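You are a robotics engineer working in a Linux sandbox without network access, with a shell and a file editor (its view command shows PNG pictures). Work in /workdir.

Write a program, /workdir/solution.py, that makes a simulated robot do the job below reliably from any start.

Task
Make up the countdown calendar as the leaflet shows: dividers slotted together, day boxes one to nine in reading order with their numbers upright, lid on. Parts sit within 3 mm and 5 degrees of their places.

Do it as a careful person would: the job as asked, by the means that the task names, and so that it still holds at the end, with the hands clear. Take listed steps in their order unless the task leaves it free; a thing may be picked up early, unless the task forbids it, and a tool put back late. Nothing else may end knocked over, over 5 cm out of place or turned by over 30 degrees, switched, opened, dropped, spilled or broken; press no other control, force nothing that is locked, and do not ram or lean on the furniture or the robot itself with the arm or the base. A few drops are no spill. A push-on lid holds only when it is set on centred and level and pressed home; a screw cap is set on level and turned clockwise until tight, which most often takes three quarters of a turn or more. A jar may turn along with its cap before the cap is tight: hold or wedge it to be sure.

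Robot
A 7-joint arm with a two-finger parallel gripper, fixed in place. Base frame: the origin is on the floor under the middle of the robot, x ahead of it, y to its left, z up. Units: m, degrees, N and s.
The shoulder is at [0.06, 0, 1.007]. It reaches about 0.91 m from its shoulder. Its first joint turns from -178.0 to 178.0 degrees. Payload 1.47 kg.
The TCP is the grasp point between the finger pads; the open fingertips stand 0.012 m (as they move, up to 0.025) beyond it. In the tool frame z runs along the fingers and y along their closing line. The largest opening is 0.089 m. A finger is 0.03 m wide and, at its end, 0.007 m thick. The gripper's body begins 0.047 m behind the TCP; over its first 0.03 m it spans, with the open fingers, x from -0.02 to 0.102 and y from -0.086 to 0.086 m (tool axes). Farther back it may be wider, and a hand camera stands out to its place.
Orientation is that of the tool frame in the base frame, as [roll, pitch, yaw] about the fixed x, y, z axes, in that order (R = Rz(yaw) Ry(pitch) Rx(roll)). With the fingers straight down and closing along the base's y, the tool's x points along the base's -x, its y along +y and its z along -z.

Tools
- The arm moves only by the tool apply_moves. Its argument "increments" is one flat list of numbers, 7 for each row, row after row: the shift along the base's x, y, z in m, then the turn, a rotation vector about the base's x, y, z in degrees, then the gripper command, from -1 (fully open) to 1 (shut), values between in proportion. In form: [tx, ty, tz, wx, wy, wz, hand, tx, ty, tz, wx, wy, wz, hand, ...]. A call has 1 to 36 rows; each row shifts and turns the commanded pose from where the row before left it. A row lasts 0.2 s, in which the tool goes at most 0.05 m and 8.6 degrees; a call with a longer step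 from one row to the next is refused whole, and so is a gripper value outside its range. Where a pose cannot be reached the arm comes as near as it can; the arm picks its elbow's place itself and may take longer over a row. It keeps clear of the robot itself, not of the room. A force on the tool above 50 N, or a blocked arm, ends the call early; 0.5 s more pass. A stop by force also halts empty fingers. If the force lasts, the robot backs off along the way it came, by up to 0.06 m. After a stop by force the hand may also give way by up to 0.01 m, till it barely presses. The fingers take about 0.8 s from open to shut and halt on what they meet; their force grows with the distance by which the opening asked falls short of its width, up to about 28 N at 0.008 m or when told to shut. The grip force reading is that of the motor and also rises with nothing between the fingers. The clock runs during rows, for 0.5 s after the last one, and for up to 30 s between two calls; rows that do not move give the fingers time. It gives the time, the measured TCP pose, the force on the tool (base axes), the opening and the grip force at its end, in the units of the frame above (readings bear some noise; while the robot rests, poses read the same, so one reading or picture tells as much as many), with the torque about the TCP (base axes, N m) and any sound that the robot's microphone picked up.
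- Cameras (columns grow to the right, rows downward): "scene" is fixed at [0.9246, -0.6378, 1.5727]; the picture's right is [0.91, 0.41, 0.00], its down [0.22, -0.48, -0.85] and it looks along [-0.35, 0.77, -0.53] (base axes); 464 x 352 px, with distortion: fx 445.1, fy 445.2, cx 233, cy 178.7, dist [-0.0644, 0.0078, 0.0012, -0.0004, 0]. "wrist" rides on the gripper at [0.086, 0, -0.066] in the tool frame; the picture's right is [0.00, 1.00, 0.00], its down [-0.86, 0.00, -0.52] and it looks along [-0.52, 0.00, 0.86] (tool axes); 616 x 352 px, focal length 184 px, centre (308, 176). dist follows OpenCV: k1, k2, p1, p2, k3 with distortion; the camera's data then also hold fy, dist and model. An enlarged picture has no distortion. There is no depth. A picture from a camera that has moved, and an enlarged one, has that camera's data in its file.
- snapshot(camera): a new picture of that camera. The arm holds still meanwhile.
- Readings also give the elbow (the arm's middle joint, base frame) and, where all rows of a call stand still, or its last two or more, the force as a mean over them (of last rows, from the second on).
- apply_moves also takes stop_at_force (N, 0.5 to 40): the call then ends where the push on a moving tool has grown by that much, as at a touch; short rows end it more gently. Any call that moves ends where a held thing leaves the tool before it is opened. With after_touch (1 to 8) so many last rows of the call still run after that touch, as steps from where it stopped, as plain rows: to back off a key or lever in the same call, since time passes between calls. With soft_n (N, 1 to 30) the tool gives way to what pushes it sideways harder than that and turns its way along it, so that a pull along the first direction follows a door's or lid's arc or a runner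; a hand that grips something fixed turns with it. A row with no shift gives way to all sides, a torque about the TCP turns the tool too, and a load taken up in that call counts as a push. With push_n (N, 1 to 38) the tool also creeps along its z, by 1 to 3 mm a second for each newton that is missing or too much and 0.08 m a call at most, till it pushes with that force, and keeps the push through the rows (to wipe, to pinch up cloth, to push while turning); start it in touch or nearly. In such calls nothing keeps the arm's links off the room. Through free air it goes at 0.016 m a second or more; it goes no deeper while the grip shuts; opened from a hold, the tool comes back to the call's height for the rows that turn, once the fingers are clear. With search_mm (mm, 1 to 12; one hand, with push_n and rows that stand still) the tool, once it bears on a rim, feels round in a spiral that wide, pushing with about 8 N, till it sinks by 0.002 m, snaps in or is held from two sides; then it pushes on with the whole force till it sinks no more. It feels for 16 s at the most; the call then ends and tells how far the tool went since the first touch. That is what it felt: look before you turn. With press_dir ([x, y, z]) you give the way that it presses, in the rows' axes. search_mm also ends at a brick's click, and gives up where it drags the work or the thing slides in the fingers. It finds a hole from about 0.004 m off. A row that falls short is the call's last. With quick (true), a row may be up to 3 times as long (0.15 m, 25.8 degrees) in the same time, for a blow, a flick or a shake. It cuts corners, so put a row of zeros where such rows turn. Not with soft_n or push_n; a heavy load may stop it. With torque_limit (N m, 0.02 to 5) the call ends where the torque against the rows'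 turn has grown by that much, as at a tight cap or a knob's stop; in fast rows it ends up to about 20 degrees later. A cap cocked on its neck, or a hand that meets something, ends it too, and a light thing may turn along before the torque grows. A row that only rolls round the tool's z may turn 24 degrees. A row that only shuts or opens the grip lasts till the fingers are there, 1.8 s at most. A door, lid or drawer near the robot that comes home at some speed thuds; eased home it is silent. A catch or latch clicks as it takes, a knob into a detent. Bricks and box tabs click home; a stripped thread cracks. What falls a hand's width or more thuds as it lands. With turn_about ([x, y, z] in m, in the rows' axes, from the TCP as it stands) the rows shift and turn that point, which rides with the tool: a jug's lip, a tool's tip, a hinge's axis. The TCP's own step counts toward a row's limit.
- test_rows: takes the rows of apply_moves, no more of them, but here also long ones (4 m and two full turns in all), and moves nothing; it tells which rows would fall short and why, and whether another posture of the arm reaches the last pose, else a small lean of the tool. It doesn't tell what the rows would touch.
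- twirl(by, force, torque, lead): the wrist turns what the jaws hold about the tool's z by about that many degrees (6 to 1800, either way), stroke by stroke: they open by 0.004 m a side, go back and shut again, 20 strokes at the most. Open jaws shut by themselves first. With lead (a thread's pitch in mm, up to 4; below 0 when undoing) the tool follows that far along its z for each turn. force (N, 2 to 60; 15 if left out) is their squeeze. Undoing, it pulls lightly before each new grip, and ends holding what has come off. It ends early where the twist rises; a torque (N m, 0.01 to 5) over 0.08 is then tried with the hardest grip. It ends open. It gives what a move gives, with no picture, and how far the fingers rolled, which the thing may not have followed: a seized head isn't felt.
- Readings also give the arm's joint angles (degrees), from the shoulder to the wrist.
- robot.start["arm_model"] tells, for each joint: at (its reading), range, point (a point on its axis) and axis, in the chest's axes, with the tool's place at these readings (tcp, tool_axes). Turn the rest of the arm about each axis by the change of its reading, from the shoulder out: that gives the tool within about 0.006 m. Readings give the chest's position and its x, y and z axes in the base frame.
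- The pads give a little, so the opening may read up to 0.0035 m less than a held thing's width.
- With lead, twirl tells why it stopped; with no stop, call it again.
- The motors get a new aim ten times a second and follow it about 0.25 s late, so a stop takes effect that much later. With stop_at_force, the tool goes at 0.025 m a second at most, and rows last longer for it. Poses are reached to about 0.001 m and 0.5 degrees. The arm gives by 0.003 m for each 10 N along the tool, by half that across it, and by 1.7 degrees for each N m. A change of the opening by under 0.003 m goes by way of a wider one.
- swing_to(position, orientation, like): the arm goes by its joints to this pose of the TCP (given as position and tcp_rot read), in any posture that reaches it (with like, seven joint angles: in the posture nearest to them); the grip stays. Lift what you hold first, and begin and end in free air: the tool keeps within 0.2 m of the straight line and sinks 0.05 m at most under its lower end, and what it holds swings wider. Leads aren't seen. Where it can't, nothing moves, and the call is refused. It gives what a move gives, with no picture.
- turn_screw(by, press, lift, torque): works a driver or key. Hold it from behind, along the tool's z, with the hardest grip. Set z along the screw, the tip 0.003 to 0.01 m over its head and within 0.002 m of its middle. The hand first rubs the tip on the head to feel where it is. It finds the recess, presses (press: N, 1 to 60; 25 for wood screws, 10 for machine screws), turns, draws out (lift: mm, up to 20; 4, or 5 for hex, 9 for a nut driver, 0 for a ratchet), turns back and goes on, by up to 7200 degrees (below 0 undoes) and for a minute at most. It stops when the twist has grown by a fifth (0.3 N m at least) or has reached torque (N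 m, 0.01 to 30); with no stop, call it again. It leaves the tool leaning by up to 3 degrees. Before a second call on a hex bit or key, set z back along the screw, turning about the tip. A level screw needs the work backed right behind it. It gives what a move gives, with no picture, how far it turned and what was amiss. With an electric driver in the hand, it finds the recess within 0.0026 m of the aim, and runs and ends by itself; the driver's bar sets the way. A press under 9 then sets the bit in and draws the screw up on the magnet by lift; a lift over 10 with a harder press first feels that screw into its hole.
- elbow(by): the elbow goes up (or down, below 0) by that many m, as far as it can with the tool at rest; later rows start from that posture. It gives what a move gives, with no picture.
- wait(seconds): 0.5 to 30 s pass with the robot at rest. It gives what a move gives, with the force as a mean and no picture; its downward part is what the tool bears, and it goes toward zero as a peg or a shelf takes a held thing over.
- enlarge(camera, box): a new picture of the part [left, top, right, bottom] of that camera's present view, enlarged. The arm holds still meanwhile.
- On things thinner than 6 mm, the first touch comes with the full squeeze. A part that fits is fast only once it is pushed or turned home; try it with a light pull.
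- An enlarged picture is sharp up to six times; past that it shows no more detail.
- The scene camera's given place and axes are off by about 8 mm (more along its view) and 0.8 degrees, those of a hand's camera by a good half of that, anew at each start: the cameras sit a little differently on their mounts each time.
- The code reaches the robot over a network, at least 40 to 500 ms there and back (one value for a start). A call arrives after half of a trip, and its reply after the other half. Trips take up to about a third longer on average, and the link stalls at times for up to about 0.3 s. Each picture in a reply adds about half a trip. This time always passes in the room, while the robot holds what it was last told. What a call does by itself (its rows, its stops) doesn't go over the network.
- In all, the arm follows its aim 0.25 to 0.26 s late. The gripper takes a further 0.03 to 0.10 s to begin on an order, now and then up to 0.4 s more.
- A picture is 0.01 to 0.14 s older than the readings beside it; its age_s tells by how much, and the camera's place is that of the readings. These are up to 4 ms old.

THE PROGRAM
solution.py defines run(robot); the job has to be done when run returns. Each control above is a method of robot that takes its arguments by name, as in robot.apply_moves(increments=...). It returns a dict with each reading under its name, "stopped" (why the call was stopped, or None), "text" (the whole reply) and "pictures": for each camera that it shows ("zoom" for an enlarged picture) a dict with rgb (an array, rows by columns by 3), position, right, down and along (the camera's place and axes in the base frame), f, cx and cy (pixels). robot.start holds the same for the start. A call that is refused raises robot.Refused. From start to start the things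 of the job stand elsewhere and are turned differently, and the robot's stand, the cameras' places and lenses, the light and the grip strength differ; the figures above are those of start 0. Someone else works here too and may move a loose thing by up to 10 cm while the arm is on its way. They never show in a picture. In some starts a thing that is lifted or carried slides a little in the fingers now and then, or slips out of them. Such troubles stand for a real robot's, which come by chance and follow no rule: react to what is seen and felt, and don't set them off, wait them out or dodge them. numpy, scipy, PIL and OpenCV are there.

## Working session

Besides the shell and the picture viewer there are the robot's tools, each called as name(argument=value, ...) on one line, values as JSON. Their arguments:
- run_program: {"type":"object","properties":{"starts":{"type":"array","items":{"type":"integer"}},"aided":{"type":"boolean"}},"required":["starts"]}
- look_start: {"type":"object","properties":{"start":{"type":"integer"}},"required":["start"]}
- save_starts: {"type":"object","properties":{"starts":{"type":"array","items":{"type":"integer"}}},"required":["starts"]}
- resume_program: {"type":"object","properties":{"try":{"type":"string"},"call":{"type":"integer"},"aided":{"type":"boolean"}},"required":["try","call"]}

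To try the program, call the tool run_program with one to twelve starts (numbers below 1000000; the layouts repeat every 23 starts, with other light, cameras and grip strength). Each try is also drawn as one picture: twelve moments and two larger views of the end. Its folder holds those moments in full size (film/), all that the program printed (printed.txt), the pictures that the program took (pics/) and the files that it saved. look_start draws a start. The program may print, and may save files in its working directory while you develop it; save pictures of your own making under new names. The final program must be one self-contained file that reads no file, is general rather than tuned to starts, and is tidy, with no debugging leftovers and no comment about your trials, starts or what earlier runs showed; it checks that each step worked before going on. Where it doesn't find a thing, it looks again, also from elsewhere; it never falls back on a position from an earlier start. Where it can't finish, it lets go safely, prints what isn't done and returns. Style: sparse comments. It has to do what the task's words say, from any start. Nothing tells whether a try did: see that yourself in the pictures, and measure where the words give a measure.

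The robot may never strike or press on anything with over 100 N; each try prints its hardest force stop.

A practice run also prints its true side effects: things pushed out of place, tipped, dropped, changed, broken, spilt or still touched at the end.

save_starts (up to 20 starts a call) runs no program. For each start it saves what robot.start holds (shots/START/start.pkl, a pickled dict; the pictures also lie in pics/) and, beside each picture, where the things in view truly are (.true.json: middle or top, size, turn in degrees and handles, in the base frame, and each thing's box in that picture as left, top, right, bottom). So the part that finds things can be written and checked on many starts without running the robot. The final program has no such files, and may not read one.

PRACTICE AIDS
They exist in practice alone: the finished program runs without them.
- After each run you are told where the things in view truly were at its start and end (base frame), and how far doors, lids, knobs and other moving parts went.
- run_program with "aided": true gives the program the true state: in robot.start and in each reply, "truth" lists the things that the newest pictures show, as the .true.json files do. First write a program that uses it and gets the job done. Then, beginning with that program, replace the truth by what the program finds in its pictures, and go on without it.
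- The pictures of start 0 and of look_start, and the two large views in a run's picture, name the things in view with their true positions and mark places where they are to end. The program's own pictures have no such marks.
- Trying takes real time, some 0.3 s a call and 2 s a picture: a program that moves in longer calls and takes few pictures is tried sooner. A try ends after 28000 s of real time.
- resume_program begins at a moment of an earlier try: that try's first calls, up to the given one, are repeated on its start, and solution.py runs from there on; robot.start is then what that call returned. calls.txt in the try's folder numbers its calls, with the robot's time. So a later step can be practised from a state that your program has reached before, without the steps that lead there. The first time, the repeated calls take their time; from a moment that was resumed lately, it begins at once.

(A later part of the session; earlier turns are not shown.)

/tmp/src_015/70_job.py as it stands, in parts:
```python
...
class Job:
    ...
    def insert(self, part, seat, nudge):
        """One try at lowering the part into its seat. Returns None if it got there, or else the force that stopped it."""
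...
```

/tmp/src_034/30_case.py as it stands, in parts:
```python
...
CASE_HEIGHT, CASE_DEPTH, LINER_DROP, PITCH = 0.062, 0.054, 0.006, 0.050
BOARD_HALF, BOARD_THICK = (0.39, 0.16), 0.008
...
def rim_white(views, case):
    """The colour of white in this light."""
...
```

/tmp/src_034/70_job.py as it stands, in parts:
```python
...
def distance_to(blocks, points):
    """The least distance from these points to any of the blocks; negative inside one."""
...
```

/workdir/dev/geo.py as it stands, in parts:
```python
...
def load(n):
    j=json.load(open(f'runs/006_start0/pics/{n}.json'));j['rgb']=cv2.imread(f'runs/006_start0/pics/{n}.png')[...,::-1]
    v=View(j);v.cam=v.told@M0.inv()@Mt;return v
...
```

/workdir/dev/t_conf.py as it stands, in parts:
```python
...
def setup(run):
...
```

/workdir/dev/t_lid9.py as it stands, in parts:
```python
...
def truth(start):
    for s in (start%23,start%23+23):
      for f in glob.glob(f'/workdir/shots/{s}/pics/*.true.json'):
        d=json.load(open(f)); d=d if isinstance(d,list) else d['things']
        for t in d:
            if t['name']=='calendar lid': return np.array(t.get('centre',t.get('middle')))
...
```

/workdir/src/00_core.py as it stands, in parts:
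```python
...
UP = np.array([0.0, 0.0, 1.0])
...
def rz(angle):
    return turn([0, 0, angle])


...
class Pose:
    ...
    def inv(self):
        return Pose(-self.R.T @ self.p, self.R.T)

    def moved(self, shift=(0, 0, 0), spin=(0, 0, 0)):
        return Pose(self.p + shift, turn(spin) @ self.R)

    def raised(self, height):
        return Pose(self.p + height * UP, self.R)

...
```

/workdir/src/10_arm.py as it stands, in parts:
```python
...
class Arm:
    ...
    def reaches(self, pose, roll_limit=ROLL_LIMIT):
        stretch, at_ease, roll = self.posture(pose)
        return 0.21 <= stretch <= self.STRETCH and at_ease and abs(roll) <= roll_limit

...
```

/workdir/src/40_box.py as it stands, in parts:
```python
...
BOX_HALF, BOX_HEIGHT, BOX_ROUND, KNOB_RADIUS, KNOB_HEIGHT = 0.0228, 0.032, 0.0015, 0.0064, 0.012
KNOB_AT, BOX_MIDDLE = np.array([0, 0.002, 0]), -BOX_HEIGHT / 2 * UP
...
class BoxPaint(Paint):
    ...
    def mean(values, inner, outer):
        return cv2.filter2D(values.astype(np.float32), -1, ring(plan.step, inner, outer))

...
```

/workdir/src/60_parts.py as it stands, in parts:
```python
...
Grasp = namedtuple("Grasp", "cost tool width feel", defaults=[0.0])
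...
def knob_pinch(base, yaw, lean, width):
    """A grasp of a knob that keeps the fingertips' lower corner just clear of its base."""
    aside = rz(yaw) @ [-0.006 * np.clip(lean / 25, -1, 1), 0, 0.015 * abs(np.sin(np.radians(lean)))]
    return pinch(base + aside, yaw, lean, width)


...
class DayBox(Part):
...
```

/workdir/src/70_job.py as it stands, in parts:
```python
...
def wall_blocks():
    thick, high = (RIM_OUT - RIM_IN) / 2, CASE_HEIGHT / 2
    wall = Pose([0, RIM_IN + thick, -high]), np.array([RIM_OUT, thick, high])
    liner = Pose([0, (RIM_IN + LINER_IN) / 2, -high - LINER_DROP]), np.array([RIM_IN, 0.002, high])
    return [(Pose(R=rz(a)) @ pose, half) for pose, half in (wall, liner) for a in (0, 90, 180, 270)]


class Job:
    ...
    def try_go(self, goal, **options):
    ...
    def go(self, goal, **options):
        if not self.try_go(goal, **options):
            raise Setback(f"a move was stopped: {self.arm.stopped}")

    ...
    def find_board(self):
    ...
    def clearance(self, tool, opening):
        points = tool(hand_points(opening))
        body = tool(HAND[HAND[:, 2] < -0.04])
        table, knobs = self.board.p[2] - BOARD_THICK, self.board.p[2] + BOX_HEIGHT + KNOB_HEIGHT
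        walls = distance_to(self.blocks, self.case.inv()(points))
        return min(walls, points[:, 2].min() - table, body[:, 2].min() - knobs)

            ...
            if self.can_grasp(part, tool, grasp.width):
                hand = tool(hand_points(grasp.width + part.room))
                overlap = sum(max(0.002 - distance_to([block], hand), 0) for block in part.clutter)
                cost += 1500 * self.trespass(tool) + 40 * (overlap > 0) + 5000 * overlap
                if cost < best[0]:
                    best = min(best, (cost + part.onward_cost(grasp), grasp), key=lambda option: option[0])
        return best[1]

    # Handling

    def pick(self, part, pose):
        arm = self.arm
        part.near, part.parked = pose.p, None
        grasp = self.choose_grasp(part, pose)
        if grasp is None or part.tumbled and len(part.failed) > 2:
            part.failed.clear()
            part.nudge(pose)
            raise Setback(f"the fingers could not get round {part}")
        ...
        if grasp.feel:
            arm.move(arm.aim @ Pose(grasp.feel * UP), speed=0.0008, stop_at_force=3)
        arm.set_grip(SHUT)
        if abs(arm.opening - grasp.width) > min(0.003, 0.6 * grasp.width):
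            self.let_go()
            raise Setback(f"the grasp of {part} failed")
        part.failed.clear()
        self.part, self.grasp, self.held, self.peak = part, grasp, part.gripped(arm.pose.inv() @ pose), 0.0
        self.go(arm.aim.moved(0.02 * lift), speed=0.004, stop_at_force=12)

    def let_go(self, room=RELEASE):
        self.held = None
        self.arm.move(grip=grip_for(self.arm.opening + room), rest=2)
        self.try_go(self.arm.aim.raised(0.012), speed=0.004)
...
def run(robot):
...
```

View /workdir/runs/057_start142/film.png

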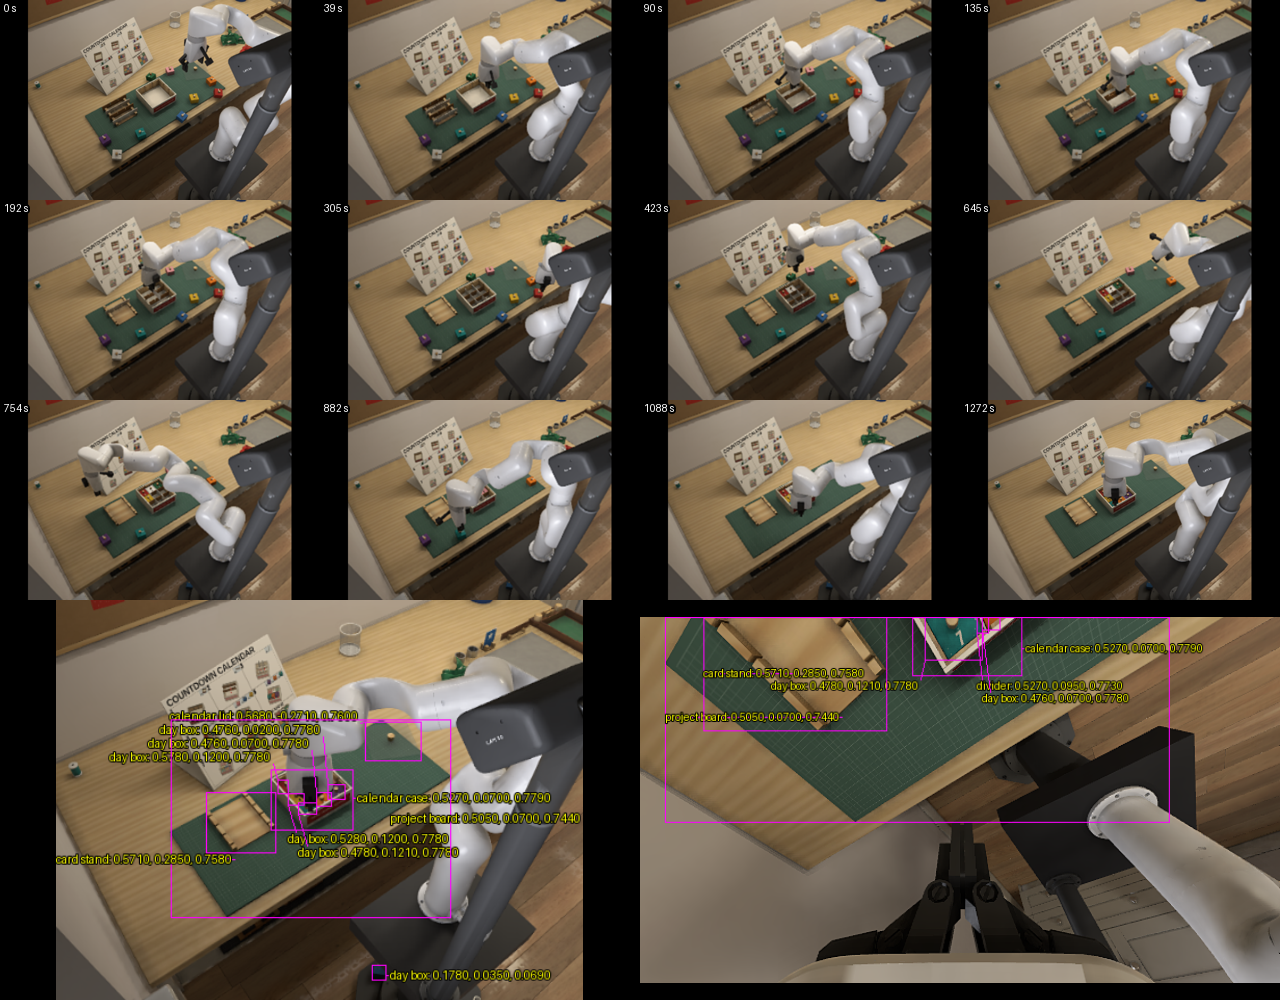

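View /workdir/runs/057_start139/film.png

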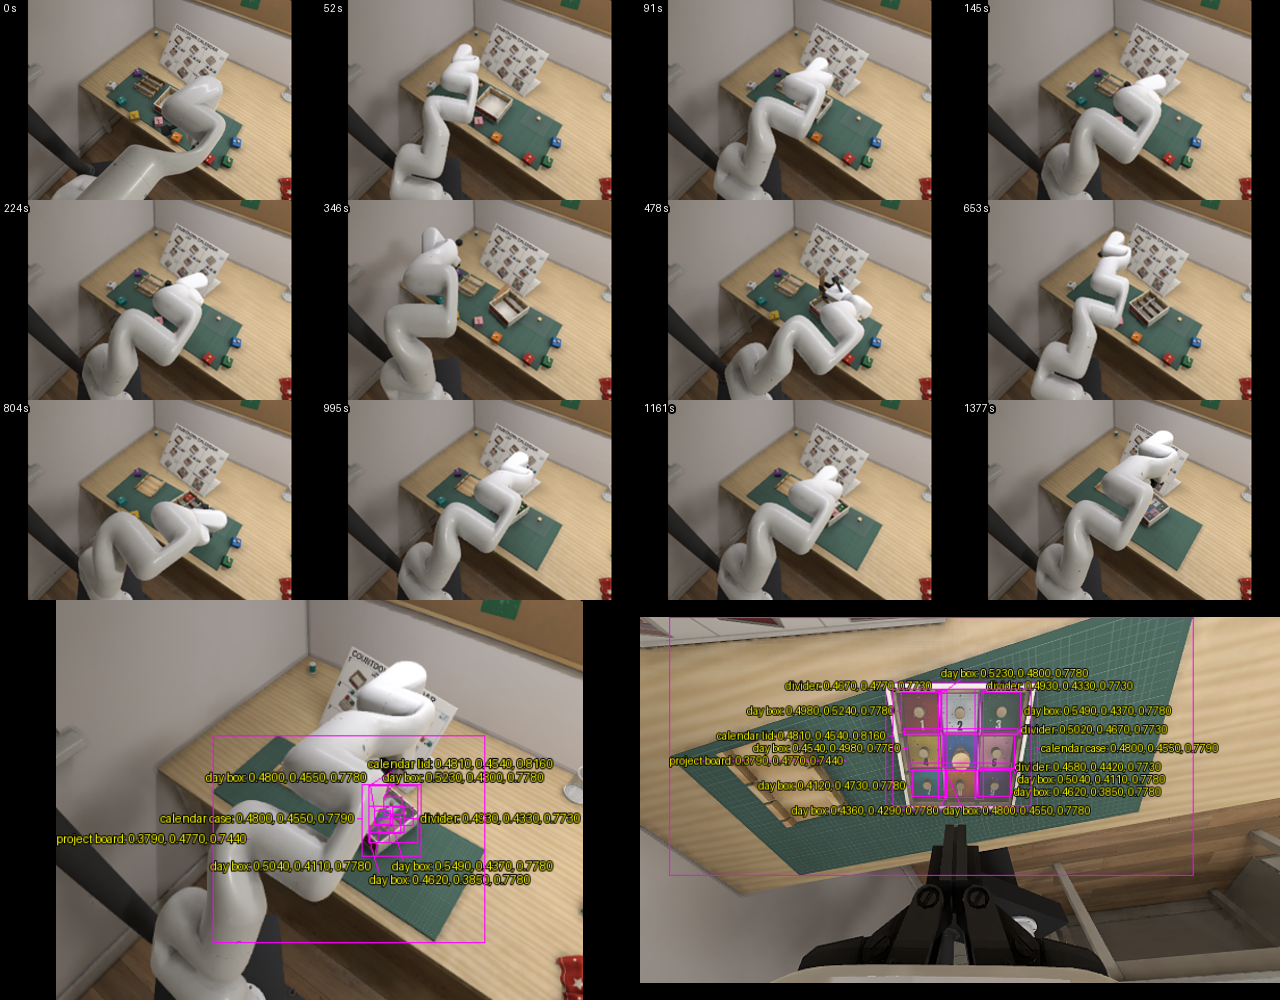

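```bash
cd /workdir && grep -n "^BOARD_HALF\|^BOX_HALF\|^from\|^import" src/*.py; python3 - <<'E'
def sub(f,a,b):
    s=open(f).read(); assert s.count(a)==1,(f,a,s.count(a)); open(f,'w').write(s.replace(a,b))
J='/workdir/src/70_job.py'
sub(J,'''        self.go(arm.aim.moved(0.02 * lift), speed=0.004, stop_at_force=12)
''','''        self.go(arm.aim.moved(0.02 * lift), speed=0.004, stop_at_force=12)
        inward = self.way_inward(arm.aim)
        if inward.any():
            self.try_go(arm.aim.moved(inward), speed=0.005, stop_at_force=3)
''')
sub(J,'''    # Handling
''','''    def way_inward(self, tool):
        """How far the held part can be drawn in from the table's edge before it is lifted high."""
        shape, way = self.part.shape, np.zeros(3)
        body = (tool @ self.held)(list(product(*np.linspace(shape.min(0), shape.max(0), 9).T)))
        wanted = 0.085 - BOARD_HALF[1] - self.board.inv()(body.mean(0))[1]
        clutter = self.clutter(self.overview, body.mean(0)[None]) if wanted > 0.01 else []
        for shift in np.outer(np.arange(0.01, wanted, 0.01), self.board.R[:, 1] + 0.25 * UP):
            room = min(distance_to(clutter, body + shift), distance_to(self.blocks, self.case.inv()(body + shift)))
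            if min(room, self.clearance(tool.moved(shift), self.grasp.width)) < 0.012:
                break
            if self.arm.reaches(tool.moved(shift)):
                way = shift
        return way

    # Handling
''')
E
cat > dev/t_inward.py <<'E'
import sys; sys.path.insert(0,'/workdir/dev')
from t_lid9 import *
import time,types
def things(start):
    best=[]
    for s in (start%23,start%23+23,start%23+483,start%23+506):
      for f in glob.glob(f'/workdir/shots/{s}/pics/000_scene.true.json'):
        d=json.load(open(f)); d=d if isinstance(d,list) else d['things']
        B=[t for t in d if t['name']=='day box']
        if len(B)>len(best): best=B
    return [Pose(np.array(t['centre'])+[0,0,0.0098],rz(t['yaw'])) for t in best]
def one(run):
    N,calls,V,m,c,b=setup(run); white=rim_white(V[3:],c); b,_=find_board(V[:3],c.p[2]-CASE_HEIGHT,np.array([0.06,0,1.007]))
    st=int(run.split('start')[1]); B=things(st); L=truth(st); X=pickle.load(open(f'/tmp/conf_{run}.pkl','rb'))
    P=np.unique(np.round([x[3][0] for x in X],4),axis=0); rack=Pose(P.mean(0),X[0][3][1])
    j=Job.__new__(Job); j.board,j.case,j.rack,j.white,j.overview,j.racked,j.blocks=b,c,rack,white,V[:3],[None]*4,wall_blocks()
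    j.arm=types.SimpleNamespace(reaches=lambda t:True); j.part=DayBox; j.grasp=Grasp(0,None,0.016); out=f'{run} {len(B)}'
    for i,p in enumerate(B):
        g=knob_pinch(KNOB_AT+0.002*UP,0,0,0.016); j.held=g.inv(); tool=(p@g).raised(0.02); t=time.time()
        w=j.way_inward(tool); t=time.time()-t; edge=b.inv()(p.p)[1]+BOARD_HALF[1]
        if edge<0.075:
            body=p.raised(0.02)(list(product(*np.linspace(DayBox.shape.min(0),DayBox.shape.max(0),9).T)))
            bl=[(q@Pose(BOX_MIDDLE),np.array([BOX_HALF,BOX_HALF,BOX_HEIGHT/2])) for q in B[i+1:]]+[(q@Pose(KNOB_AT),np.array([.008,.008,KNOB_HEIGHT])) for q in B[i+1:]]+[(Pose(L),np.array([.012,.012,.013]))]
            cl=min(distance_to(bl,body+a*w) for a in np.linspace(0,1,9))
            out+=f' | {edge*100:.0f}+{np.linalg.norm(w[:2])*100:.0f} c{min(cl,.099)*1000:.0f}'; T=t
    return out+f' {T:.1f}s'
from multiprocessing import Pool
R=[os.path.basename(d) for d in sorted(glob.glob('/workdir/runs/05[3-6]*'))]
with Pool(2) as P: print('\n'.join(P.map(one,R,1)))
E
time python3 dev/t_inward.py; grep -n "def move" -A42 src/10_arm.py; grep -n "def reaches" -A14 src/10_arm.py
```

```text
src/00_core.py:2:from collections import namedtuple
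src/00_core.py:3:from contextlib import suppress
src/00_core.py:4:from itertools import combinations, cycle, product
src/00_core.py:6:import cv2
src/00_core.py:7:import numpy as np
src/00_core.py:8:from scipy.spatial.transform import Rotation
src/30_case.py:6:BOARD_HALF, BOARD_THICK = (0.39, 0.16), 0.008
src/40_box.py:4:BOX_HALF, BOX_HEIGHT, BOX_ROUND, KNOB_RADIUS, KNOB_HEIGHT = 0.0228, 0.032, 0.0015, 0.0064, 0.012
053_start112 9 | 2+6 c53 | 2+6 c46 | 5+0 c34 | 2+6 c45 0.5s
053_start113 9 | 3+5 c37 | 2+6 c77 | 1+7 c99 | 4+4 c99 0.5s
053_start114 9 | 5+0 c73 | 6+2 c74 | -1+9 c99 | -1+3 c99 | 6+2 c99 0.5s
053_start115 9 | -0+8 c57 | 7+1 c26 | 7+1 c31 | 6+2 c99 | -1+6 c99 0.5s
053_start116 9 | 1+0 c37 | 5+3 c42 | -1+9 c70 | 4+1 c80 | 2+6 c99 | 1+7 c99 0.5s
053_start117 9 | 2+6 c69 | 1+3 c12 | 7+1 c99 | -2+10 c99 0.5s
053_start118 9 | 1+0 c84 | 6+2 c71 | 4+4 c48 | 5+3 c96 0.5s
053_start119 9 | -2+2 c25 | -2+3 c25 | 3+5 c92 | -3+7 c99 | 2+6 c99 | 7+1 c94 0.5s
053_start120 9 | 3+5 c53 | 6+2 c99 | 4+4 c99 | 7+1 c69 | 4+1 c37 | 2+4 c99 | 5+3 c99 0.5s
053_start121 9 | 3+5 c24 | -2+3 c13 | 2+6 c99 | 7+1 c74 0.5s
053_start122 9 | 1+7 c32 | 7+1 c43 | 2+6 c84 | 4+2 c98 | 1+4 c99 | 4+4 c99 0.5s
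053_start124 9 | 5+0 c75 | 7+1 c97 | 0+1 c17 | -1+9 c99 | 7+1 c99 0.5s
054_start123 9 | 7+1 c39 | 7+1 c65 | 2+6 c99 0.5s
054_start125 9 | -0+8 c43 | 3+5 c91 | -1+0 c99 | 7+0 c22 | 7+1 c99 0.5s
054_start126 9 | -1+9 c35 | 4+4 c29 | 3+5 c99 0.5s
054_start127 9 | 6+0 c18 | 2+3 c17 | 2+6 c59 | -0+5 c20 0.5s
054_start128 9 | 5+3 c28 | 7+1 c30 | 3+2 c42 | 5+3 c99 | 3+2 c99 0.5s
054_start129 9 | 6+0 c24 | 4+4 c58 | 6+2 c99 | 4+4 c61 | 6+0 c31 | 3+0 c99 0.5s
054_start130 9 | 6+2 c28 | 2+4 c61 | 3+5 c34 | 7+1 c99 | 7+1 c88 | 3+2 c99 0.5s
054_start131 9 | 1+7 c69 | 4+4 c99 | 0+8 c45 | 3+5 c99 0.5s
054_start132 9 | -0+1 c33 | 1+7 c99 | 2+4 c99 0.5s
054_start133 9 | 2+6 c15 | -1+9 c31 | 6+2 c76 | 1+7 c20 | 5+3 c99 | 2+6 c99 0.5s
054_start134 9 | 6+2 c31 | 0+8 c99 | 7+1 c27 | -1+9 c99 | 4+4 c99 0.5s
056_start126 9 | -1+9 c35 | 4+4 c29 | 3+5 c99 0.5s
056_start134 9 | 6+2 c31 | 0+8 c99 | 7+1 c27 | -1+9 c99 | 4+4 c99 0.5s
056_start504 9 | 3+5 c37 | 2+6 c77 | 1+7 c99 | 4+4 c99 0.5s
056_start507 9 | 1+7 c31 | 5+3 c42 | -1+9 c70 | 4+1 c80 | 2+6 c99 | 1+7 c99 0.5s
056_start509 9 | 2+3 c78 | 7+1 c71 | 5+3 c55 | 6+2 c99 0.5s
056_start510 9 | -2+2 c25 | -1+3 c25 | 4+4 c92 | -2+7 c99 | 2+6 c99 0.5s
056_start512 9 | 3+5 c23 | -0+3 c14 | 3+5 c99 | 7+1 c99 0.5s
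056_start518 9 | 5+0 c18 | 3+2 c25 | 2+6 c59 | 0+5 c19 0.5s
181:    def move(self, goal=None, speed=0.045, spin=8.0, grip=None, rest=0, **options):
182-        """Returns False if the move was stopped or fell short."""
183-        if grip is not None:
184-            self.grip = grip
185-        poses = [self.aim] if goal is None else self.path_to(goal, speed, spin)
186-        poses += [poses[-1]] * rest
187-        rows = [[*step(a, b), self.grip] for a, b in pairs(poses)]
188-        for i in range(0, len(rows), 36):
189-            self.take(self.robot.apply_moves(increments=np.ravel(rows[i:i + 36]).tolist(), **options))
190-            self.aim = poses[min(i + 36, len(rows))]
191-            if not self.stopped and not self.is_at(self.aim, 0.012, 4):
192-                self.stopped = self.FELL_SHORT
193-            if self.stopped:
194-                self.aim = self.pose
195-                return False
196-        return True
197-
198-    def is_at(self, goal, distance, angle):
199-        error = step(self.pose, goal)
200-        return np.linalg.norm(error[:3]) < distance and np.linalg.norm(error[3:]) < angle
201-
202-    def swing(self, goal):
203-        """Goes to the goal by the joints, and arrives with the elbow up."""
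204-        like = np.array([heading(goal.p - self.shoulder), 0, 0, 105, 0, 75, self.roll(goal)])
205-        angles = Rotation.from_matrix(goal.R).as_euler("xyz", degrees=True)
206-        self.take(self.robot.swing_to(position=goal.p.tolist(), orientation=angles.tolist(), like=like.tolist()))
207-        self.aim = self.pose
208-
209-    def raise_elbow(self):
210-        wrist = self.pose.p - self.WRIST_BACK * self.pose.R[:, 2]
211-        if abs((self.reading["elbow"] - self.shoulder) @ np.cross(UP, self.outward(wrist))) > 0.07:
212-            self.take(self.robot.elbow(by=0.3))
213-
214-    def settle(self, goal, tolerance=0.0007, **options):
215-        """Goes to the goal, then takes out what the readings show to be left."""
216-        arrived = self.move(goal, rest=1, **options)
217-        for _ in range(2):
218-            error, askew = self.pose.p - goal.p, rotvec(self.pose.R @ goal.R.T)
219-            if not arrived or (np.abs(error).max() < tolerance and np.abs(askew).max() < 0.35):
220-                break
221-            self.aim = goal.moved(0.75 * error, 0.75 * askew)
222-            arrived = self.move(goal, rest=1, **options)
223-        return arrived
121:    def reaches(self, pose, roll_limit=ROLL_LIMIT):
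122-        stretch, at_ease, roll = self.posture(pose)
123-        return 0.21 <= stretch <= self.STRETCH and at_ease and abs(roll) <= roll_limit
124-
125-    def outward(self, point):
126-        return unit(flat(point - self.shoulder))
127-
128-    def nearest_reached(self, pose):
129-        shifts = sorted(np.arange(-0.25, 0.1, 0.01), key=abs)
130-        return next(filter(self.reaches, (pose.moved(shift * self.outward(pose.p)) for shift in shifts)), pose)
131-
132-    def viewpoint(self, points, eyes, lowest):
133-        """A pose within reach and above lowest([pose]) that shows the points from one of the eyes, given with costs."""
134-        middle = points.mean(0)
135-        out, now = self.outward(middle), self.present_roll
real	0m40.012s
user	1m16.524s
sys	0m0.493s
```

```bash
cd /workdir && cat src/*.py > solution.py && awk 'length>120' src/*.py; python3 dev/unused.py; python3 -c "import solution" && cp solution.py dev/backup/solution_058.py
```

```text
never read: ['_', 'run']
grasps {'pose'}
grasps {'pose'}
undefined: set()
attrs never set: []
```

run_program(starts=[142,146,147,148,149,150,151,152,153,154,155,156])

```text
start 142: the program ran to its end; ended at 939 s after 592 calls; force stops 0; side effects: none; picture: runs/058_start142/film.png
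truly, at the start (base frame, m): calendar case middle [0.525, 0.07, 0.779], turned -90.0 degrees; divider middle [0.55, 0.285, 0.771], turned -90.0 degrees; divider middle [0.63, 0.285, 0.771], turned -90.0 degrees; divider middle [0.51, 0.285, 0.771], turned -90.0 degrees; divider middle [0.59, 0.285, 0.771], turned -90.0 degrees; day box middle [0.332, -0.241, 0.768], turned 52.0 degrees; day box middle [0.339, 0.439, 0.77], turned -37.0 degrees; day box middle [0.679, -0.002, 0.768], turned -159.0 degrees; day box middle [0.387, -0.099, 0.77], turned 65.0 degrees; day box middle [0.328, 0.038, 0.768], turned 14.0 degrees; day box middle [0.648, -0.127, 0.77], turned 70.0 degrees; day box middle [0.372, 0.279, 0.77], turned -12.0 degrees; day box middle [0.426, -0.274, 0.77], turned -8.0 degrees; day box middle [0.449, 0.445, 0.77], turned 91.0 degrees; calendar lid middle [0.568, -0.271, 0.76], turned -26.0 degrees; project board middle [0.505, 0.07, 0.744], turned -90.0 degrees
truly, at the end (base frame, m): calendar case middle [0.528, 0.069, 0.779], turned -90.0 degrees; divider middle [0.553, 0.069, 0.773], turned -90.0 degrees; divider middle [0.503, 0.069, 0.773], turned -90.0 degrees; divider middle [0.527, 0.094, 0.773], turned -180.0 degrees; divider middle [0.528, 0.044, 0.773], turned -180.0 degrees; day box middle [0.578, 0.12, 0.778], turned -90.0 degrees; day box middle [0.577, 0.069, 0.778], turned -90.0 degrees; day box middle [0.578, 0.018, 0.778], turned -91.0 degrees; day box middle [0.527, 0.119, 0.778], turned -90.0 degrees; day box middle [0.528, 0.069, 0.778], turned -90.0 degrees; day box middle [0.527, 0.019, 0.778], turned -90.0 degrees; day box middle [0.477, 0.119, 0.778], turned -90.0 degrees; day box middle [0.476, 0.069, 0.778],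 turned -90.0 degrees; day box middle [0.478, 0.02, 0.778], turned -90.0 degrees; calendar lid middle [0.528, 0.069, 0.816], turned 90.0 degrees; project board middle [0.505, 0.07, 0.744], turned -90.0 degrees
day box 7 slipped out of the fingers
The calendar is made up.

start 146: the program ran to its end; ended at 925 s after 615 calls; force stops 0; side effects: none; picture: runs/058_start146/film.png
truly, at the start (base frame, m): calendar case middle [0.286, 0.456, 0.779], turned -45.0 degrees; divider middle [0.152, 0.626, 0.771], turned -45.0 degrees; divider middle [0.209, 0.682, 0.771], turned -45.0 degrees; divider middle [0.124, 0.598, 0.771], turned -45.0 degrees; divider middle [0.18, 0.654, 0.771], turned -45.0 degrees; day box middle [0.421, 0.337, 0.77], turned 62.0 degrees; day box middle [0.018, 0.68, 0.77], turned -63.0 degrees; day box middle [0.349, 0.609, 0.768], turned -178.0 degrees; day box middle [0.305, 0.281, 0.77], turned -84.0 degrees; day box middle [0.484, 0.113, 0.77], turned -173.0 degrees; day box middle [0.473, 0.238, 0.77], turned -141.0 degrees; day box middle [0.04, 0.472, 0.77], turned -16.0 degrees; day box middle [0.383, 0.218, 0.77], turned 25.0 degrees; day box middle [0.083, 0.774, 0.77], turned -6.0 degrees; calendar lid middle [0.586, 0.305, 0.76], turned 129.0 degrees; project board middle [0.272, 0.442, 0.744], turned -45.0 degrees
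truly, at the end (base frame, m): calendar case middle [0.289, 0.456, 0.779], turned -45.0 degrees; divider middle [0.307, 0.474, 0.773], turned -45.0 degrees; divider middle [0.272, 0.439, 0.773], turned -45.0 degrees; divider middle [0.271, 0.474, 0.773], turned -135.0 degrees; divider middle [0.307, 0.439, 0.773], turned -135.0 degrees; day box middle [0.29, 0.526, 0.778], turned -45.0 degrees; day box middle [0.324, 0.491, 0.778], turned -45.0 degrees; day box middle [0.361, 0.456, 0.778], turned -45.0 degrees; day box middle [0.254, 0.492, 0.778], turned -45.0 degrees; day box middle [0.289, 0.457, 0.778], turned -45.0 degrees; day box middle [0.324, 0.421, 0.778], turned -45.0 degrees; day box middle [0.219, 0.457, 0.778], turned -45.0 degrees; day box middle [0.254, 0.42, 0.778], turned -45.0 degrees; day box middle [0.289, 0.386, 0.778], turned -45.0 degrees; calendar lid middle [0.29, 0.456, 0.816], turned -135.0 degrees; project board middle [0.272, 0.442, 0.744], turned -45.0 degrees
day box 9 has to be grasped anew
The calendar is made up.

start 147: the program ran to its end; ended at 958 s after 582 calls; force stops 0; side effects: none; picture: runs/058_start147/film.png
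truly, at the start (base frame, m): calendar case middle [0.397, 0.355, 0.779], turned -45.0 degrees; divider middle [0.263, 0.525, 0.771], turned -45.0 degrees; divider middle [0.32, 0.582, 0.771], turned -45.0 degrees; divider middle [0.235, 0.497, 0.771], turned -45.0 degrees; divider middle [0.292, 0.554, 0.771], turned -45.0 degrees; day box middle [0.314, 0.254, 0.77], turned -102.0 degrees; day box middle [0.138, 0.449, 0.77], turned -75.0 degrees; day box middle [0.609, 0.329, 0.77], turned -177.0 degrees; day box middle [0.215, 0.665, 0.77], turned -133.0 degrees; day box middle [0.548, -0.035, 0.77], turned -10.0 degrees; day box middle [0.356, 0.129, 0.769], turned -151.0 degrees; day box middle [0.163, 0.612, 0.77], turned 148.0 degrees; day box middle [0.589, 0.039, 0.77], turned -61.0 degrees; day box middle [0.026, 0.569, 0.767], turned -92.0 degrees; calendar lid middle [0.729, 0.205, 0.76], turned 57.0 degrees; project board middle [0.383, 0.341, 0.744], turned -45.0 degrees
truly, at the end (base frame, m): calendar case middle [0.399, 0.356, 0.779], turned -45.0 degrees; divider middle [0.417, 0.374, 0.773], turned -45.0 degrees; divider middle [0.381, 0.339, 0.773], turned -45.0 degrees; divider middle [0.381, 0.375, 0.773], turned -135.0 degrees; divider middle [0.417, 0.338, 0.773], turned -135.0 degrees; day box middle [0.4, 0.427, 0.778], turned -45.0 degrees; day box middle [0.435, 0.393, 0.778], turned -45.0 degrees; day box middle [0.469, 0.356, 0.778], turned -45.0 degrees; day box middle [0.364, 0.392, 0.778], turned -45.0 degrees; day box middle [0.399, 0.357, 0.778], turned -46.0 degrees; day box middle [0.435, 0.321, 0.778], turned -45.0 degrees; day box middle [0.329, 0.357, 0.778], turned -45.0 degrees; day box middle [0.364, 0.321, 0.778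], turned -45.0 degrees; day box middle [0.399, 0.286, 0.778], turned -45.0 degrees; calendar lid middle [0.4, 0.356, 0.816], turned 135.0 degrees; project board middle [0.383, 0.341, 0.744], turned -45.0 degrees
a grey divider slipped out of the fingers
The calendar is made up.

start 148: the program ran to its end; ended at 967 s after 665 calls; force stops 0; side effects: none; picture: runs/058_start148/film.png
truly, at the start (base frame, m): calendar case middle [0.373, 0.333, 0.779], turned -53.0 degrees; divider middle [0.187, 0.59, 0.771], turned -45.0 degrees; divider middle [0.244, 0.647, 0.771], turned -45.0 degrees; divider middle [0.159, 0.562, 0.771], turned -45.0 degrees; divider middle [0.216, 0.619, 0.771], turned -45.0 degrees; day box middle [0.407, 0.096, 0.77], turned -132.0 degrees; day box middle [0.031, 0.749, 0.762], turned -133.0 degrees; day box middle [0.526, 0.4, 0.77], turned 1.0 degrees; day box middle [0.094, 0.438, 0.77], turned -113.0 degrees; day box middle [0.544, 0.11, 0.77], turned -138.0 degrees; day box middle [0.245, 0.247, 0.77], turned -3.0 degrees; day box middle [0.017, 0.576, 0.77], turned 17.0 degrees; day box middle [0.429, 0.501, 0.77], turned 86.0 degrees; day box middle [-0.043, 0.631, 0.768], turned 99.0 degrees; calendar lid middle [0.64, 0.252, 0.76], turned -109.0 degrees; card stand middle [0.202, 0.605, 0.758], turned -45.0 degrees
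truly, at the end (base frame, m): calendar case middle [0.374, 0.334, 0.779], turned -53.0 degrees; divider middle [0.394, 0.349, 0.773], turned -53.0 degrees; divider middle [0.355, 0.318, 0.773], turned -53.0 degrees; divider middle [0.359, 0.353, 0.773], turned -143.0 degrees; divider middle [0.389, 0.314, 0.773], turned -143.0 degrees; day box middle [0.383, 0.404, 0.778], turned -53.0 degrees; day box middle [0.414, 0.365, 0.778], turned -53.0 degrees; day box middle [0.445, 0.324, 0.778], turned -53.0 degrees; day box middle [0.343, 0.374, 0.778], turned -52.0 degrees; day box middle [0.374, 0.334, 0.778], turned -53.0 degrees; day box middle [0.405, 0.294, 0.778], turned -53.0 degrees; day box middle [0.305, 0.344, 0.778], turned -53.0 degrees; day box middle [0.334, 0.303, 0.778], turned -53.0 degrees; day box middle [0.364, 0.263, 0.778], turned -53.0 degrees; calendar lid middle [0.375, 0.334, 0.816], turned -53.0 degrees; project board middle [0.308, 0.407, 0.744], turned -45.0 degrees
day box 4 slipped out of the fingers
the lid slipped out of the fingers
the lid has to be grasped anew
The calendar is made up.

start 149: the program ran to its end; ended at 948 s after 548 calls; force stops 0; side effects: none; picture: runs/058_start149/film.png
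truly, at the start (base frame, m): calendar case middle [0.332, 0.397, 0.779], turned 126.0 degrees; divider middle [0.258, 0.587, 0.771], turned -44.0 degrees; divider middle [0.314, 0.644, 0.771], turned -44.0 degrees; divider middle [0.23, 0.558, 0.771], turned -44.0 degrees; divider middle [0.286, 0.616, 0.771], turned -44.0 degrees; day box middle [0.403, 0.148, 0.769], turned 4.0 degrees; day box middle [0.171, 0.684, 0.77], turned 49.0 degrees; day box middle [0.453, 0.54, 0.77], turned 146.0 degrees; day box middle [0.502, 0.333, 0.77], turned 37.0 degrees; day box middle [0.499, 0.117, 0.77], turned -131.0 degrees; day box middle [0.584, 0.403, 0.77], turned 71.0 degrees; day box middle [0.077, 0.508, 0.77], turned 69.0 degrees; day box middle [0.594, 0.096, 0.77], turned 174.0 degrees; day box middle [0.124, 0.77, 0.762], turned -75.0 degrees; calendar lid middle [0.713, 0.218, 0.76], turned -83.0 degrees; project board middle [0.38, 0.404, 0.744], turned -44.0 degrees
truly, at the end (base frame, m): calendar case middle [0.331, 0.396, 0.779], turned 126.0 degrees; divider middle [0.311, 0.381, 0.773], turned -54.0 degrees; divider middle [0.352, 0.41, 0.773], turned -54.0 degrees; divider middle [0.346, 0.375, 0.773], turned -144.0 degrees; divider middle [0.317, 0.417, 0.773], turned -144.0 degrees; day box middle [0.32, 0.327, 0.778], turned 126.0 degrees; day box middle [0.291, 0.367, 0.778], turned 126.0 degrees; day box middle [0.262, 0.407, 0.778], turned 126.0 degrees; day box middle [0.361, 0.355, 0.778], turned 125.0 degrees; day box middle [0.331, 0.395, 0.778], turned 126.0 degrees; day box middle [0.302, 0.436, 0.778], turned 126.0 degrees; day box middle [0.401, 0.384, 0.778], turned 126.0 degrees; day box middle [0.372, 0.425, 0.778], turned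 126.0 degrees; day box middle [0.343, 0.465, 0.778], turned 126.0 degrees; calendar lid middle [0.332, 0.396, 0.816], turned -54.0 degrees; project board middle [0.38, 0.404, 0.744], turned -44.0 degrees
The calendar is made up.

start 150: the program ran to its end; ended at 917 s after 619 calls; force stops 0; side effects: none; picture: runs/058_start150/film.png
truly, at the start (base frame, m): calendar case middle [0.364, 0.466, 0.779], turned 141.0 degrees; divider middle [0.258, 0.661, 0.771], turned -45.0 degrees; divider middle [0.315, 0.718, 0.771], turned -45.0 degrees; divider middle [0.23, 0.633, 0.771], turned -45.0 degrees; divider middle [0.286, 0.689, 0.771], turned -45.0 degrees; day box middle [0.467, 0.247, 0.77], turned -38.0 degrees; day box middle [0.016, 0.647, 0.77], turned 134.0 degrees; day box middle [0.431, 0.318, 0.77], turned 81.0 degrees; day box middle [0.183, 0.479, 0.77], turned -164.0 degrees; day box middle [0.612, 0.369, 0.77], turned -141.0 degrees; day box middle [0.478, 0.638, 0.767], turned -118.0 degrees; day box middle [0.083, 0.549, 0.77], turned 18.0 degrees; day box middle [0.607, 0.473, 0.77], turned -46.0 degrees; day box middle [0.11, 0.655, 0.77], turned -90.0 degrees; calendar lid middle [0.653, 0.242, 0.76], turned -135.0 degrees; project board middle [0.378, 0.477, 0.744], turned -45.0 degrees
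truly, at the end (base frame, m): calendar case middle [0.365, 0.465, 0.779], turned 141.0 degrees; divider middle [0.349, 0.445, 0.773], turned -39.0 degrees; divider middle [0.38, 0.484, 0.773], turned -39.0 degrees; divider middle [0.384, 0.449, 0.773], turned -129.0 degrees; divider middle [0.345, 0.48, 0.773], turned -129.0 degrees; day box middle [0.373, 0.396, 0.778], turned 141.0 degrees; day box middle [0.334, 0.426, 0.778], turned 142.0 degrees; day box middle [0.294, 0.458, 0.778], turned 142.0 degrees; day box middle [0.405, 0.434, 0.778], turned 141.0 degrees; day box middle [0.364, 0.466, 0.778], turned 141.0 degrees; day box middle [0.325, 0.497, 0.778], turned 141.0 degrees; day box middle [0.435, 0.473, 0.778], turned 141.0 degrees; day box middle [0.396, 0.502, 0.778], turned 141.0 degrees; day box middle [0.357, 0.534, 0.778], turned 141.0 degrees; calendar lid middle [0.365, 0.465, 0.816], turned -39.0 degrees; project board middle [0.378, 0.477, 0.744], turned -45.0 degrees
The calendar is made up.

start 151: the program ran to its end; ended at 1226 s after 765 calls; force stops 0; side effects: none; picture: runs/058_start151/film.png
truly, at the start (base frame, m): calendar case middle [0.428, 0.385, 0.779], turned -45.0 degrees; divider middle [0.293, 0.555, 0.771], turned -45.0 degrees; divider middle [0.35, 0.612, 0.771], turned -45.0 degrees; divider middle [0.265, 0.527, 0.771], turned -45.0 degrees; divider middle [0.322, 0.583, 0.771], turned -45.0 degrees; day box middle [0.454, 0.178, 0.77], turned 77.0 degrees; day box middle [0.107, 0.54, 0.77], turned 9.0 degrees; day box middle [0.54, 0.269, 0.77], turned -74.0 degrees; day box middle [0.307, 0.298, 0.77], turned 163.0 degrees; day box middle [0.617, 0.067, 0.77], turned 91.0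 degrees; day box middle [0.615, 0.435, 0.762], turned -43.0 degrees; day box middle [0.152, 0.472, 0.77], turned -71.0 degrees; day box middle [0.381, 0.226, 0.77], turned -72.0 degrees; day box middle [0.376, 0.732, 0.762], turned -83.0 degrees; calendar lid middle [0.716, 0.178, 0.76], turned -134.0 degrees; project board middle [0.414, 0.371, 0.744], turned -45.0 degrees
truly, at the end (base frame, m): calendar case middle [0.428, 0.385, 0.779], turned -45.0 degrees; divider middle [0.446, 0.403, 0.773], turned -45.0 degrees; divider middle [0.411, 0.367, 0.773], turned -45.0 degrees; divider middle [0.411, 0.403, 0.773], turned -135.0 degrees; divider middle [0.446, 0.368, 0.773], turned -135.0 degrees; day box middle [0.428, 0.455, 0.778], turned -45.0 degrees; day box middle [0.464, 0.421, 0.778], turned -45.0 degrees; day box middle [0.499, 0.385, 0.778], turned -45.0 degrees; day box middle [0.393, 0.42, 0.778], turned -45.0 degrees; day box middle [0.428, 0.385, 0.778], turned -45.0 degrees; day box middle [0.464, 0.35, 0.778], turned -45.0 degrees; day box middle [0.357, 0.384, 0.778], turned -45.0 degrees; day box middle [0.393, 0.35, 0.778], turned -45.0 degrees; day box middle [0.428, 0.314, 0.778], turned -45.0 degrees; calendar lid middle [0.429, 0.385, 0.816], turned -45.0 degrees; project board middle [0.414, 0.371, 0.744], turned -45.0 degrees
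a brown divider slipped out of the fingers
a grey divider slipped out of the fingers
day box 1 has to be grasped anew
day box 6 is no longer where it was seen
day box 6 slipped out of the fingers
The calendar is made up.

start 152: the program ran to its end; ended at 1138 s after 579 calls; force stops 0; side effects: none; picture: runs/058_start152/film.png
truly, at the start (base frame, m): calendar case middle [0.47, 0.271, 0.779], turned -44.0 degrees; divider middle [0.334, 0.439, 0.771], turned -44.0 degrees; divider middle [0.39, 0.496, 0.771], turned -44.0 degrees; divider middle [0.306, 0.411, 0.771], turned -44.0 degrees; divider middle [0.362, 0.468, 0.771], turned -44.0 degrees; day box middle [0.414, 0.148, 0.77], turned 34.0 degrees; day box middle [0.405, 0.595, 0.762], turned -77.0 degrees; day box middle [0.62, -0.08, 0.77], turned -109.0 degrees; day box middle [0.249, 0.307, 0.77], turned 140.0 degrees; day box middle [0.542, 0.005, 0.77], turned 126.0 degrees; day box middle [0.663, 0.294, 0.768], turned 89.0 degrees; day box middle [0.123, 0.428, 0.77], turned 41.0 degrees; day box middle [0.449, 0.077, 0.77], turned 158.0 degrees; day box middle [0.172, 0.502, 0.77], turned 169.0 degrees; calendar lid middle [0.734, 0.041, 0.76], turned 0.0 degrees; project board middle [0.456, 0.256, 0.744], turned -44.0 degrees
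truly, at the end (base frame, m): calendar case middle [0.471, 0.27, 0.779], turned -45.0 degrees; divider middle [0.489, 0.288, 0.773], turned 135.0 degrees; divider middle [0.453, 0.252, 0.773], turned 135.0 degrees; divider middle [0.454, 0.288, 0.773], turned -136.0 degrees; divider middle [0.489, 0.252, 0.773], turned -135.0 degrees; day box middle [0.472, 0.34, 0.778], turned -46.0 degrees; day box middle [0.507, 0.305, 0.778], turned -45.0 degrees; day box middle [0.542, 0.27, 0.778], turned -45.0 degrees; day box middle [0.435, 0.307, 0.778], turned -45.0 degrees; day box middle [0.47, 0.27, 0.778], turned -45.0 degrees; day box middle [0.505, 0.235, 0.778], turned -46.0 degrees; day box middle [0.401, 0.27, 0.778], turned -45.0 degrees; day box middle [0.434, 0.236, 0.778], turned -46.0 degrees; day box middle [0.47, 0.199, 0.778], turned -45.0 degrees; calendar lid middle [0.471, 0.269, 0.816], turned -45.0 degrees; project board middle [0.456, 0.256, 0.744], turned -44.0 degrees
The calendar is made up.

start 153: the program ran to its end; ended at 1075 s after 597 calls; force stops 0; side effects: none; picture: runs/058_start153/film.png
truly, at the start (base frame, m): calendar case middle [0.538, 0.067, 0.779], turned -88.0 degrees; divider middle [0.556, 0.283, 0.771], turned -88.0 degrees; divider middle [0.636, 0.285, 0.771], turned -88.0 degrees; divider middle [0.516, 0.281, 0.771], turned -88.0 degrees; divider middle [0.596, 0.284, 0.771], turned -88.0 degrees; day box middle [0.462, -0.086, 0.77], turned 116.0 degrees; day box middle [0.4, 0.469, 0.768], turned 111.0 degrees; day box middle [0.367, 0.13, 0.77], turned 166.0 degrees; day box middle [0.377, 0.243, 0.77], turned -2.0 degrees; day box middle [0.432, -0.195, 0.77], turned 148.0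 degrees; day box middle [0.61, -0.09, 0.77], turned -134.0 degrees; day box middle [0.411, 0.33, 0.77], turned 73.0 degrees; day box middle [0.385, -0.019, 0.77], turned 62.0 degrees; day box middle [0.503, 0.453, 0.77], turned 16.0 degrees; calendar lid middle [0.606, -0.305, 0.76], turned -132.0 degrees; card stand middle [0.576, 0.283, 0.758], turned -88.0 degrees
truly, at the end (base frame, m): calendar case middle [0.541, 0.067, 0.779], turned -88.0 degrees; divider middle [0.567, 0.068, 0.773], turned -88.0 degrees; divider middle [0.516, 0.066, 0.773], turned -88.0 degrees; divider middle [0.541, 0.092, 0.773], turned -178.0 degrees; divider middle [0.542, 0.041, 0.773], turned -178.0 degrees; day box middle [0.59, 0.119, 0.778], turned -88.0 degrees; day box middle [0.592, 0.07, 0.778], turned -88.0 degrees; day box middle [0.594, 0.019, 0.778], turned -88.0 degrees; day box middle [0.539, 0.118, 0.778], turned -88.0 degrees; day box middle [0.542, 0.067, 0.778], turned -88.0 degrees; day box middle [0.543, 0.017, 0.778], turned -88.0 degrees; day box middle [0.49, 0.115, 0.778], turned -88.0 degrees; day box middle [0.491, 0.065, 0.778], turned -88.0 degrees; day box middle [0.493, 0.014, 0.778], turned -88.0 degrees; calendar lid middle [0.542, 0.066, 0.816], turned -88.0 degrees; project board middle [0.518, 0.066, 0.744], turned -88.0 degrees
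the grasp of day box 7 failed
The calendar is made up.

start 154: the program ran to its end; ended at 1240 s after 664 calls; force stops 0; side effects: none; picture: runs/058_start154/film.png
truly, at the start (base frame, m): calendar case middle [0.39, 0.429, 0.779], turned 27.0 degrees; divider middle [0.223, 0.555, 0.771], turned -45.0 degrees; divider middle [0.279, 0.612, 0.771], turned -45.0 degrees; divider middle [0.194, 0.527, 0.771], turned -45.0 degrees; divider middle [0.251, 0.583, 0.771], turned -45.0 degrees; day box middle [0.457, 0.148, 0.77], turned 66.0 degrees; day box middle [0.006, 0.494, 0.77], turned -98.0 degrees; day box middle [0.496, 0.058, 0.77], turned 23.0 degrees; day box middle [0.165, 0.325, 0.77], turned 113.0 degrees; day box middle [0.261, 0.271, 0.77], turned -81.0 degrees; day box middle [0.57, 0.395, 0.767], turned -35.0 degrees; day box middle [0.044, 0.666, 0.766], turned -21.0 degrees; day box middle [0.448, 0.24, 0.77], turned 72.0 degrees; day box middle [0.141, 0.681, 0.77], turned -177.0 degrees; calendar lid middle [0.683, 0.235, 0.76], turned 75.0 degrees; project board middle [0.343, 0.371, 0.744], turned -45.0 degrees
truly, at the end (base frame, m): calendar case middle [0.39, 0.431, 0.779], turned 27.0 degrees; divider middle [0.379, 0.453, 0.773], turned -153.0 degrees; divider middle [0.401, 0.408, 0.773], turned -153.0 degrees; divider middle [0.367, 0.419, 0.773], turned -63.0 degrees; divider middle [0.413, 0.442, 0.773], turned -63.0 degrees; day box middle [0.322, 0.453, 0.778], turned 27.0 degrees; day box middle [0.367, 0.476, 0.778], turned 27.0 degrees; day box middle [0.41, 0.498, 0.778], turned 27.0 degrees; day box middle [0.345, 0.408, 0.778], turned 27.0 degrees; day box middle [0.389, 0.43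, 0.778], turned 27.0 degrees; day box middle [0.435, 0.453, 0.778], turned 27.0 degrees; day box middle [0.368, 0.363, 0.778], turned 27.0 degrees; day box middle [0.412, 0.386, 0.778], turned 27.0 degrees; day box middle [0.457, 0.408, 0.778], turned 27.0 degrees; calendar lid middle [0.39, 0.431, 0.816], turned 117.0 degrees; project board middle [0.343, 0.371, 0.744], turned -45.0 degrees
day box 8 slipped out of the fingers
The calendar is made up.

start 155: the program ran to its end; ended at 841 s after 555 calls; force stops 0; side effects: none; picture: runs/058_start155/film.png
truly, at the start (base frame, m): calendar case middle [0.534, 0.209, 0.779], turned -45.0 degrees; divider middle [0.4, 0.378, 0.771], turned -45.0 degrees; divider middle [0.456, 0.435, 0.771], turned -45.0 degrees; divider middle [0.371, 0.35, 0.771], turned -45.0 degrees; divider middle [0.428, 0.407, 0.771], turned -45.0 degrees; day box middle [0.389, 0.089, 0.769], turned -97.0 degrees; day box middle [0.364, 0.518, 0.77], turned 178.0 degrees; day box middle [0.733, 0.197, 0.77], turned 33.0 degrees; day box middle [0.571, 0.391, 0.768], turned -117.0 degrees; day box middle [0.686, -0.184, 0.77], turned 66.0 degrees; day box middle [0.679, 0.274, 0.769], turned 34.0 degrees; day box middle [0.212, 0.407, 0.77], turned -92.0 degrees; day box middle [0.465, 0.044, 0.77], turned -36.0 degrees; day box middle [0.247, 0.508, 0.767], turned -91.0 degrees; calendar lid middle [0.798, 0.038, 0.76], turned 149.0 degrees; project board middle [0.52, 0.194, 0.744], turned -45.0 degrees
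truly, at the end (base frame, m): calendar case middle [0.534, 0.209, 0.779], turned -45.0 degrees; divider middle [0.552, 0.226, 0.773], turned 135.0 degrees; divider middle [0.517, 0.19, 0.773], turned 135.0 degrees; divider middle [0.517, 0.226, 0.773], turned -135.0 degrees; divider middle [0.552, 0.19, 0.773], turned -135.0 degrees; day box middle [0.535, 0.279, 0.778], turned -45.0 degrees; day box middle [0.57, 0.245, 0.778], turned -44.0 degrees; day box middle [0.605, 0.208, 0.778], turned -45.0 degrees; day box middle [0.499, 0.244, 0.778], turned -45.0 degrees; day box middle [0.535, 0.208, 0.778], turned -45.0 degrees; day box middle [0.57, 0.173, 0.778], turned -45.0 degrees; day box middle [0.464, 0.208, 0.778], turned -45.0 degrees; day box middle [0.499, 0.173, 0.778], turned -45.0 degrees; day box middle [0.534, 0.139, 0.778], turned -45.0 degrees; calendar lid middle [0.535, 0.208, 0.816], turned 135.0 degrees; project board middle [0.52, 0.194, 0.744], turned -45.0 degrees
The calendar is made up.

start 156: the program ran to its end; ended at 886 s after 583 calls; force stops 0; side effects: none; picture: runs/058_start156/film.png
truly, at the start (base frame, m): calendar case middle [0.353, 0.567, 0.779], turned -39.0 degrees; divider middle [0.186, 0.663, 0.771], turned -44.0 degrees; divider middle [0.242, 0.72, 0.771], turned -44.0 degrees; divider middle [0.158, 0.634, 0.771], turned -44.0 degrees; divider middle [0.214, 0.691, 0.771], turned -44.0 degrees; day box middle [0.481, 0.42, 0.77], turned 176.0 degrees; day box middle [-0.011, 0.592, 0.77], turned -176.0 degrees; day box middle [0.415, 0.367, 0.77], turned -176.0 degrees; day box middle [0.03, 0.511, 0.768], turned -59.0 degrees; day box middle [0.294, 0.356, 0.77], turned 48.0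 degrees; day box middle [0.167, 0.407, 0.77], turned -70.0 degrees; day box middle [0.001, 0.701, 0.77], turned 41.0 degrees; day box middle [0.506, 0.137, 0.77], turned 93.0 degrees; day box middle [0.116, 0.471, 0.77], turned 18.0 degrees; calendar lid middle [0.633, 0.309, 0.76], turned -83.0 degrees; card stand middle [0.2, 0.677, 0.758], turned -44.0 degrees
truly, at the end (base frame, m): calendar case middle [0.354, 0.567, 0.779], turned -39.0 degrees; divider middle [0.37, 0.586, 0.773], turned -39.0 degrees; divider middle [0.339, 0.548, 0.773], turned -39.0 degrees; divider middle [0.335, 0.583, 0.773], turned -129.0 degrees; divider middle [0.374, 0.551, 0.773], turned -129.0 degrees; day box middle [0.346, 0.637, 0.778], turned -39.0 degrees; day box middle [0.387, 0.606, 0.778], turned -39.0 degrees; day box middle [0.424, 0.575, 0.778], turned -39.0 degrees; day box middle [0.315, 0.6, 0.778], turned -39.0 degrees; day box middle [0.355, 0.567, 0.778], turned -40.0 degrees; day box middle [0.394, 0.535, 0.778], turned -39.0 degrees; day box middle [0.284, 0.559, 0.778], turned -39.0 degrees; day box middle [0.323, 0.528, 0.778], turned -39.0 degrees; day box middle [0.363, 0.496, 0.778], turned -39.0 degrees; calendar lid middle [0.355, 0.567, 0.816], turned -39.0 degrees; project board middle [0.309, 0.481, 0.744], turned -44.0 degrees
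The calendar is made up.
```

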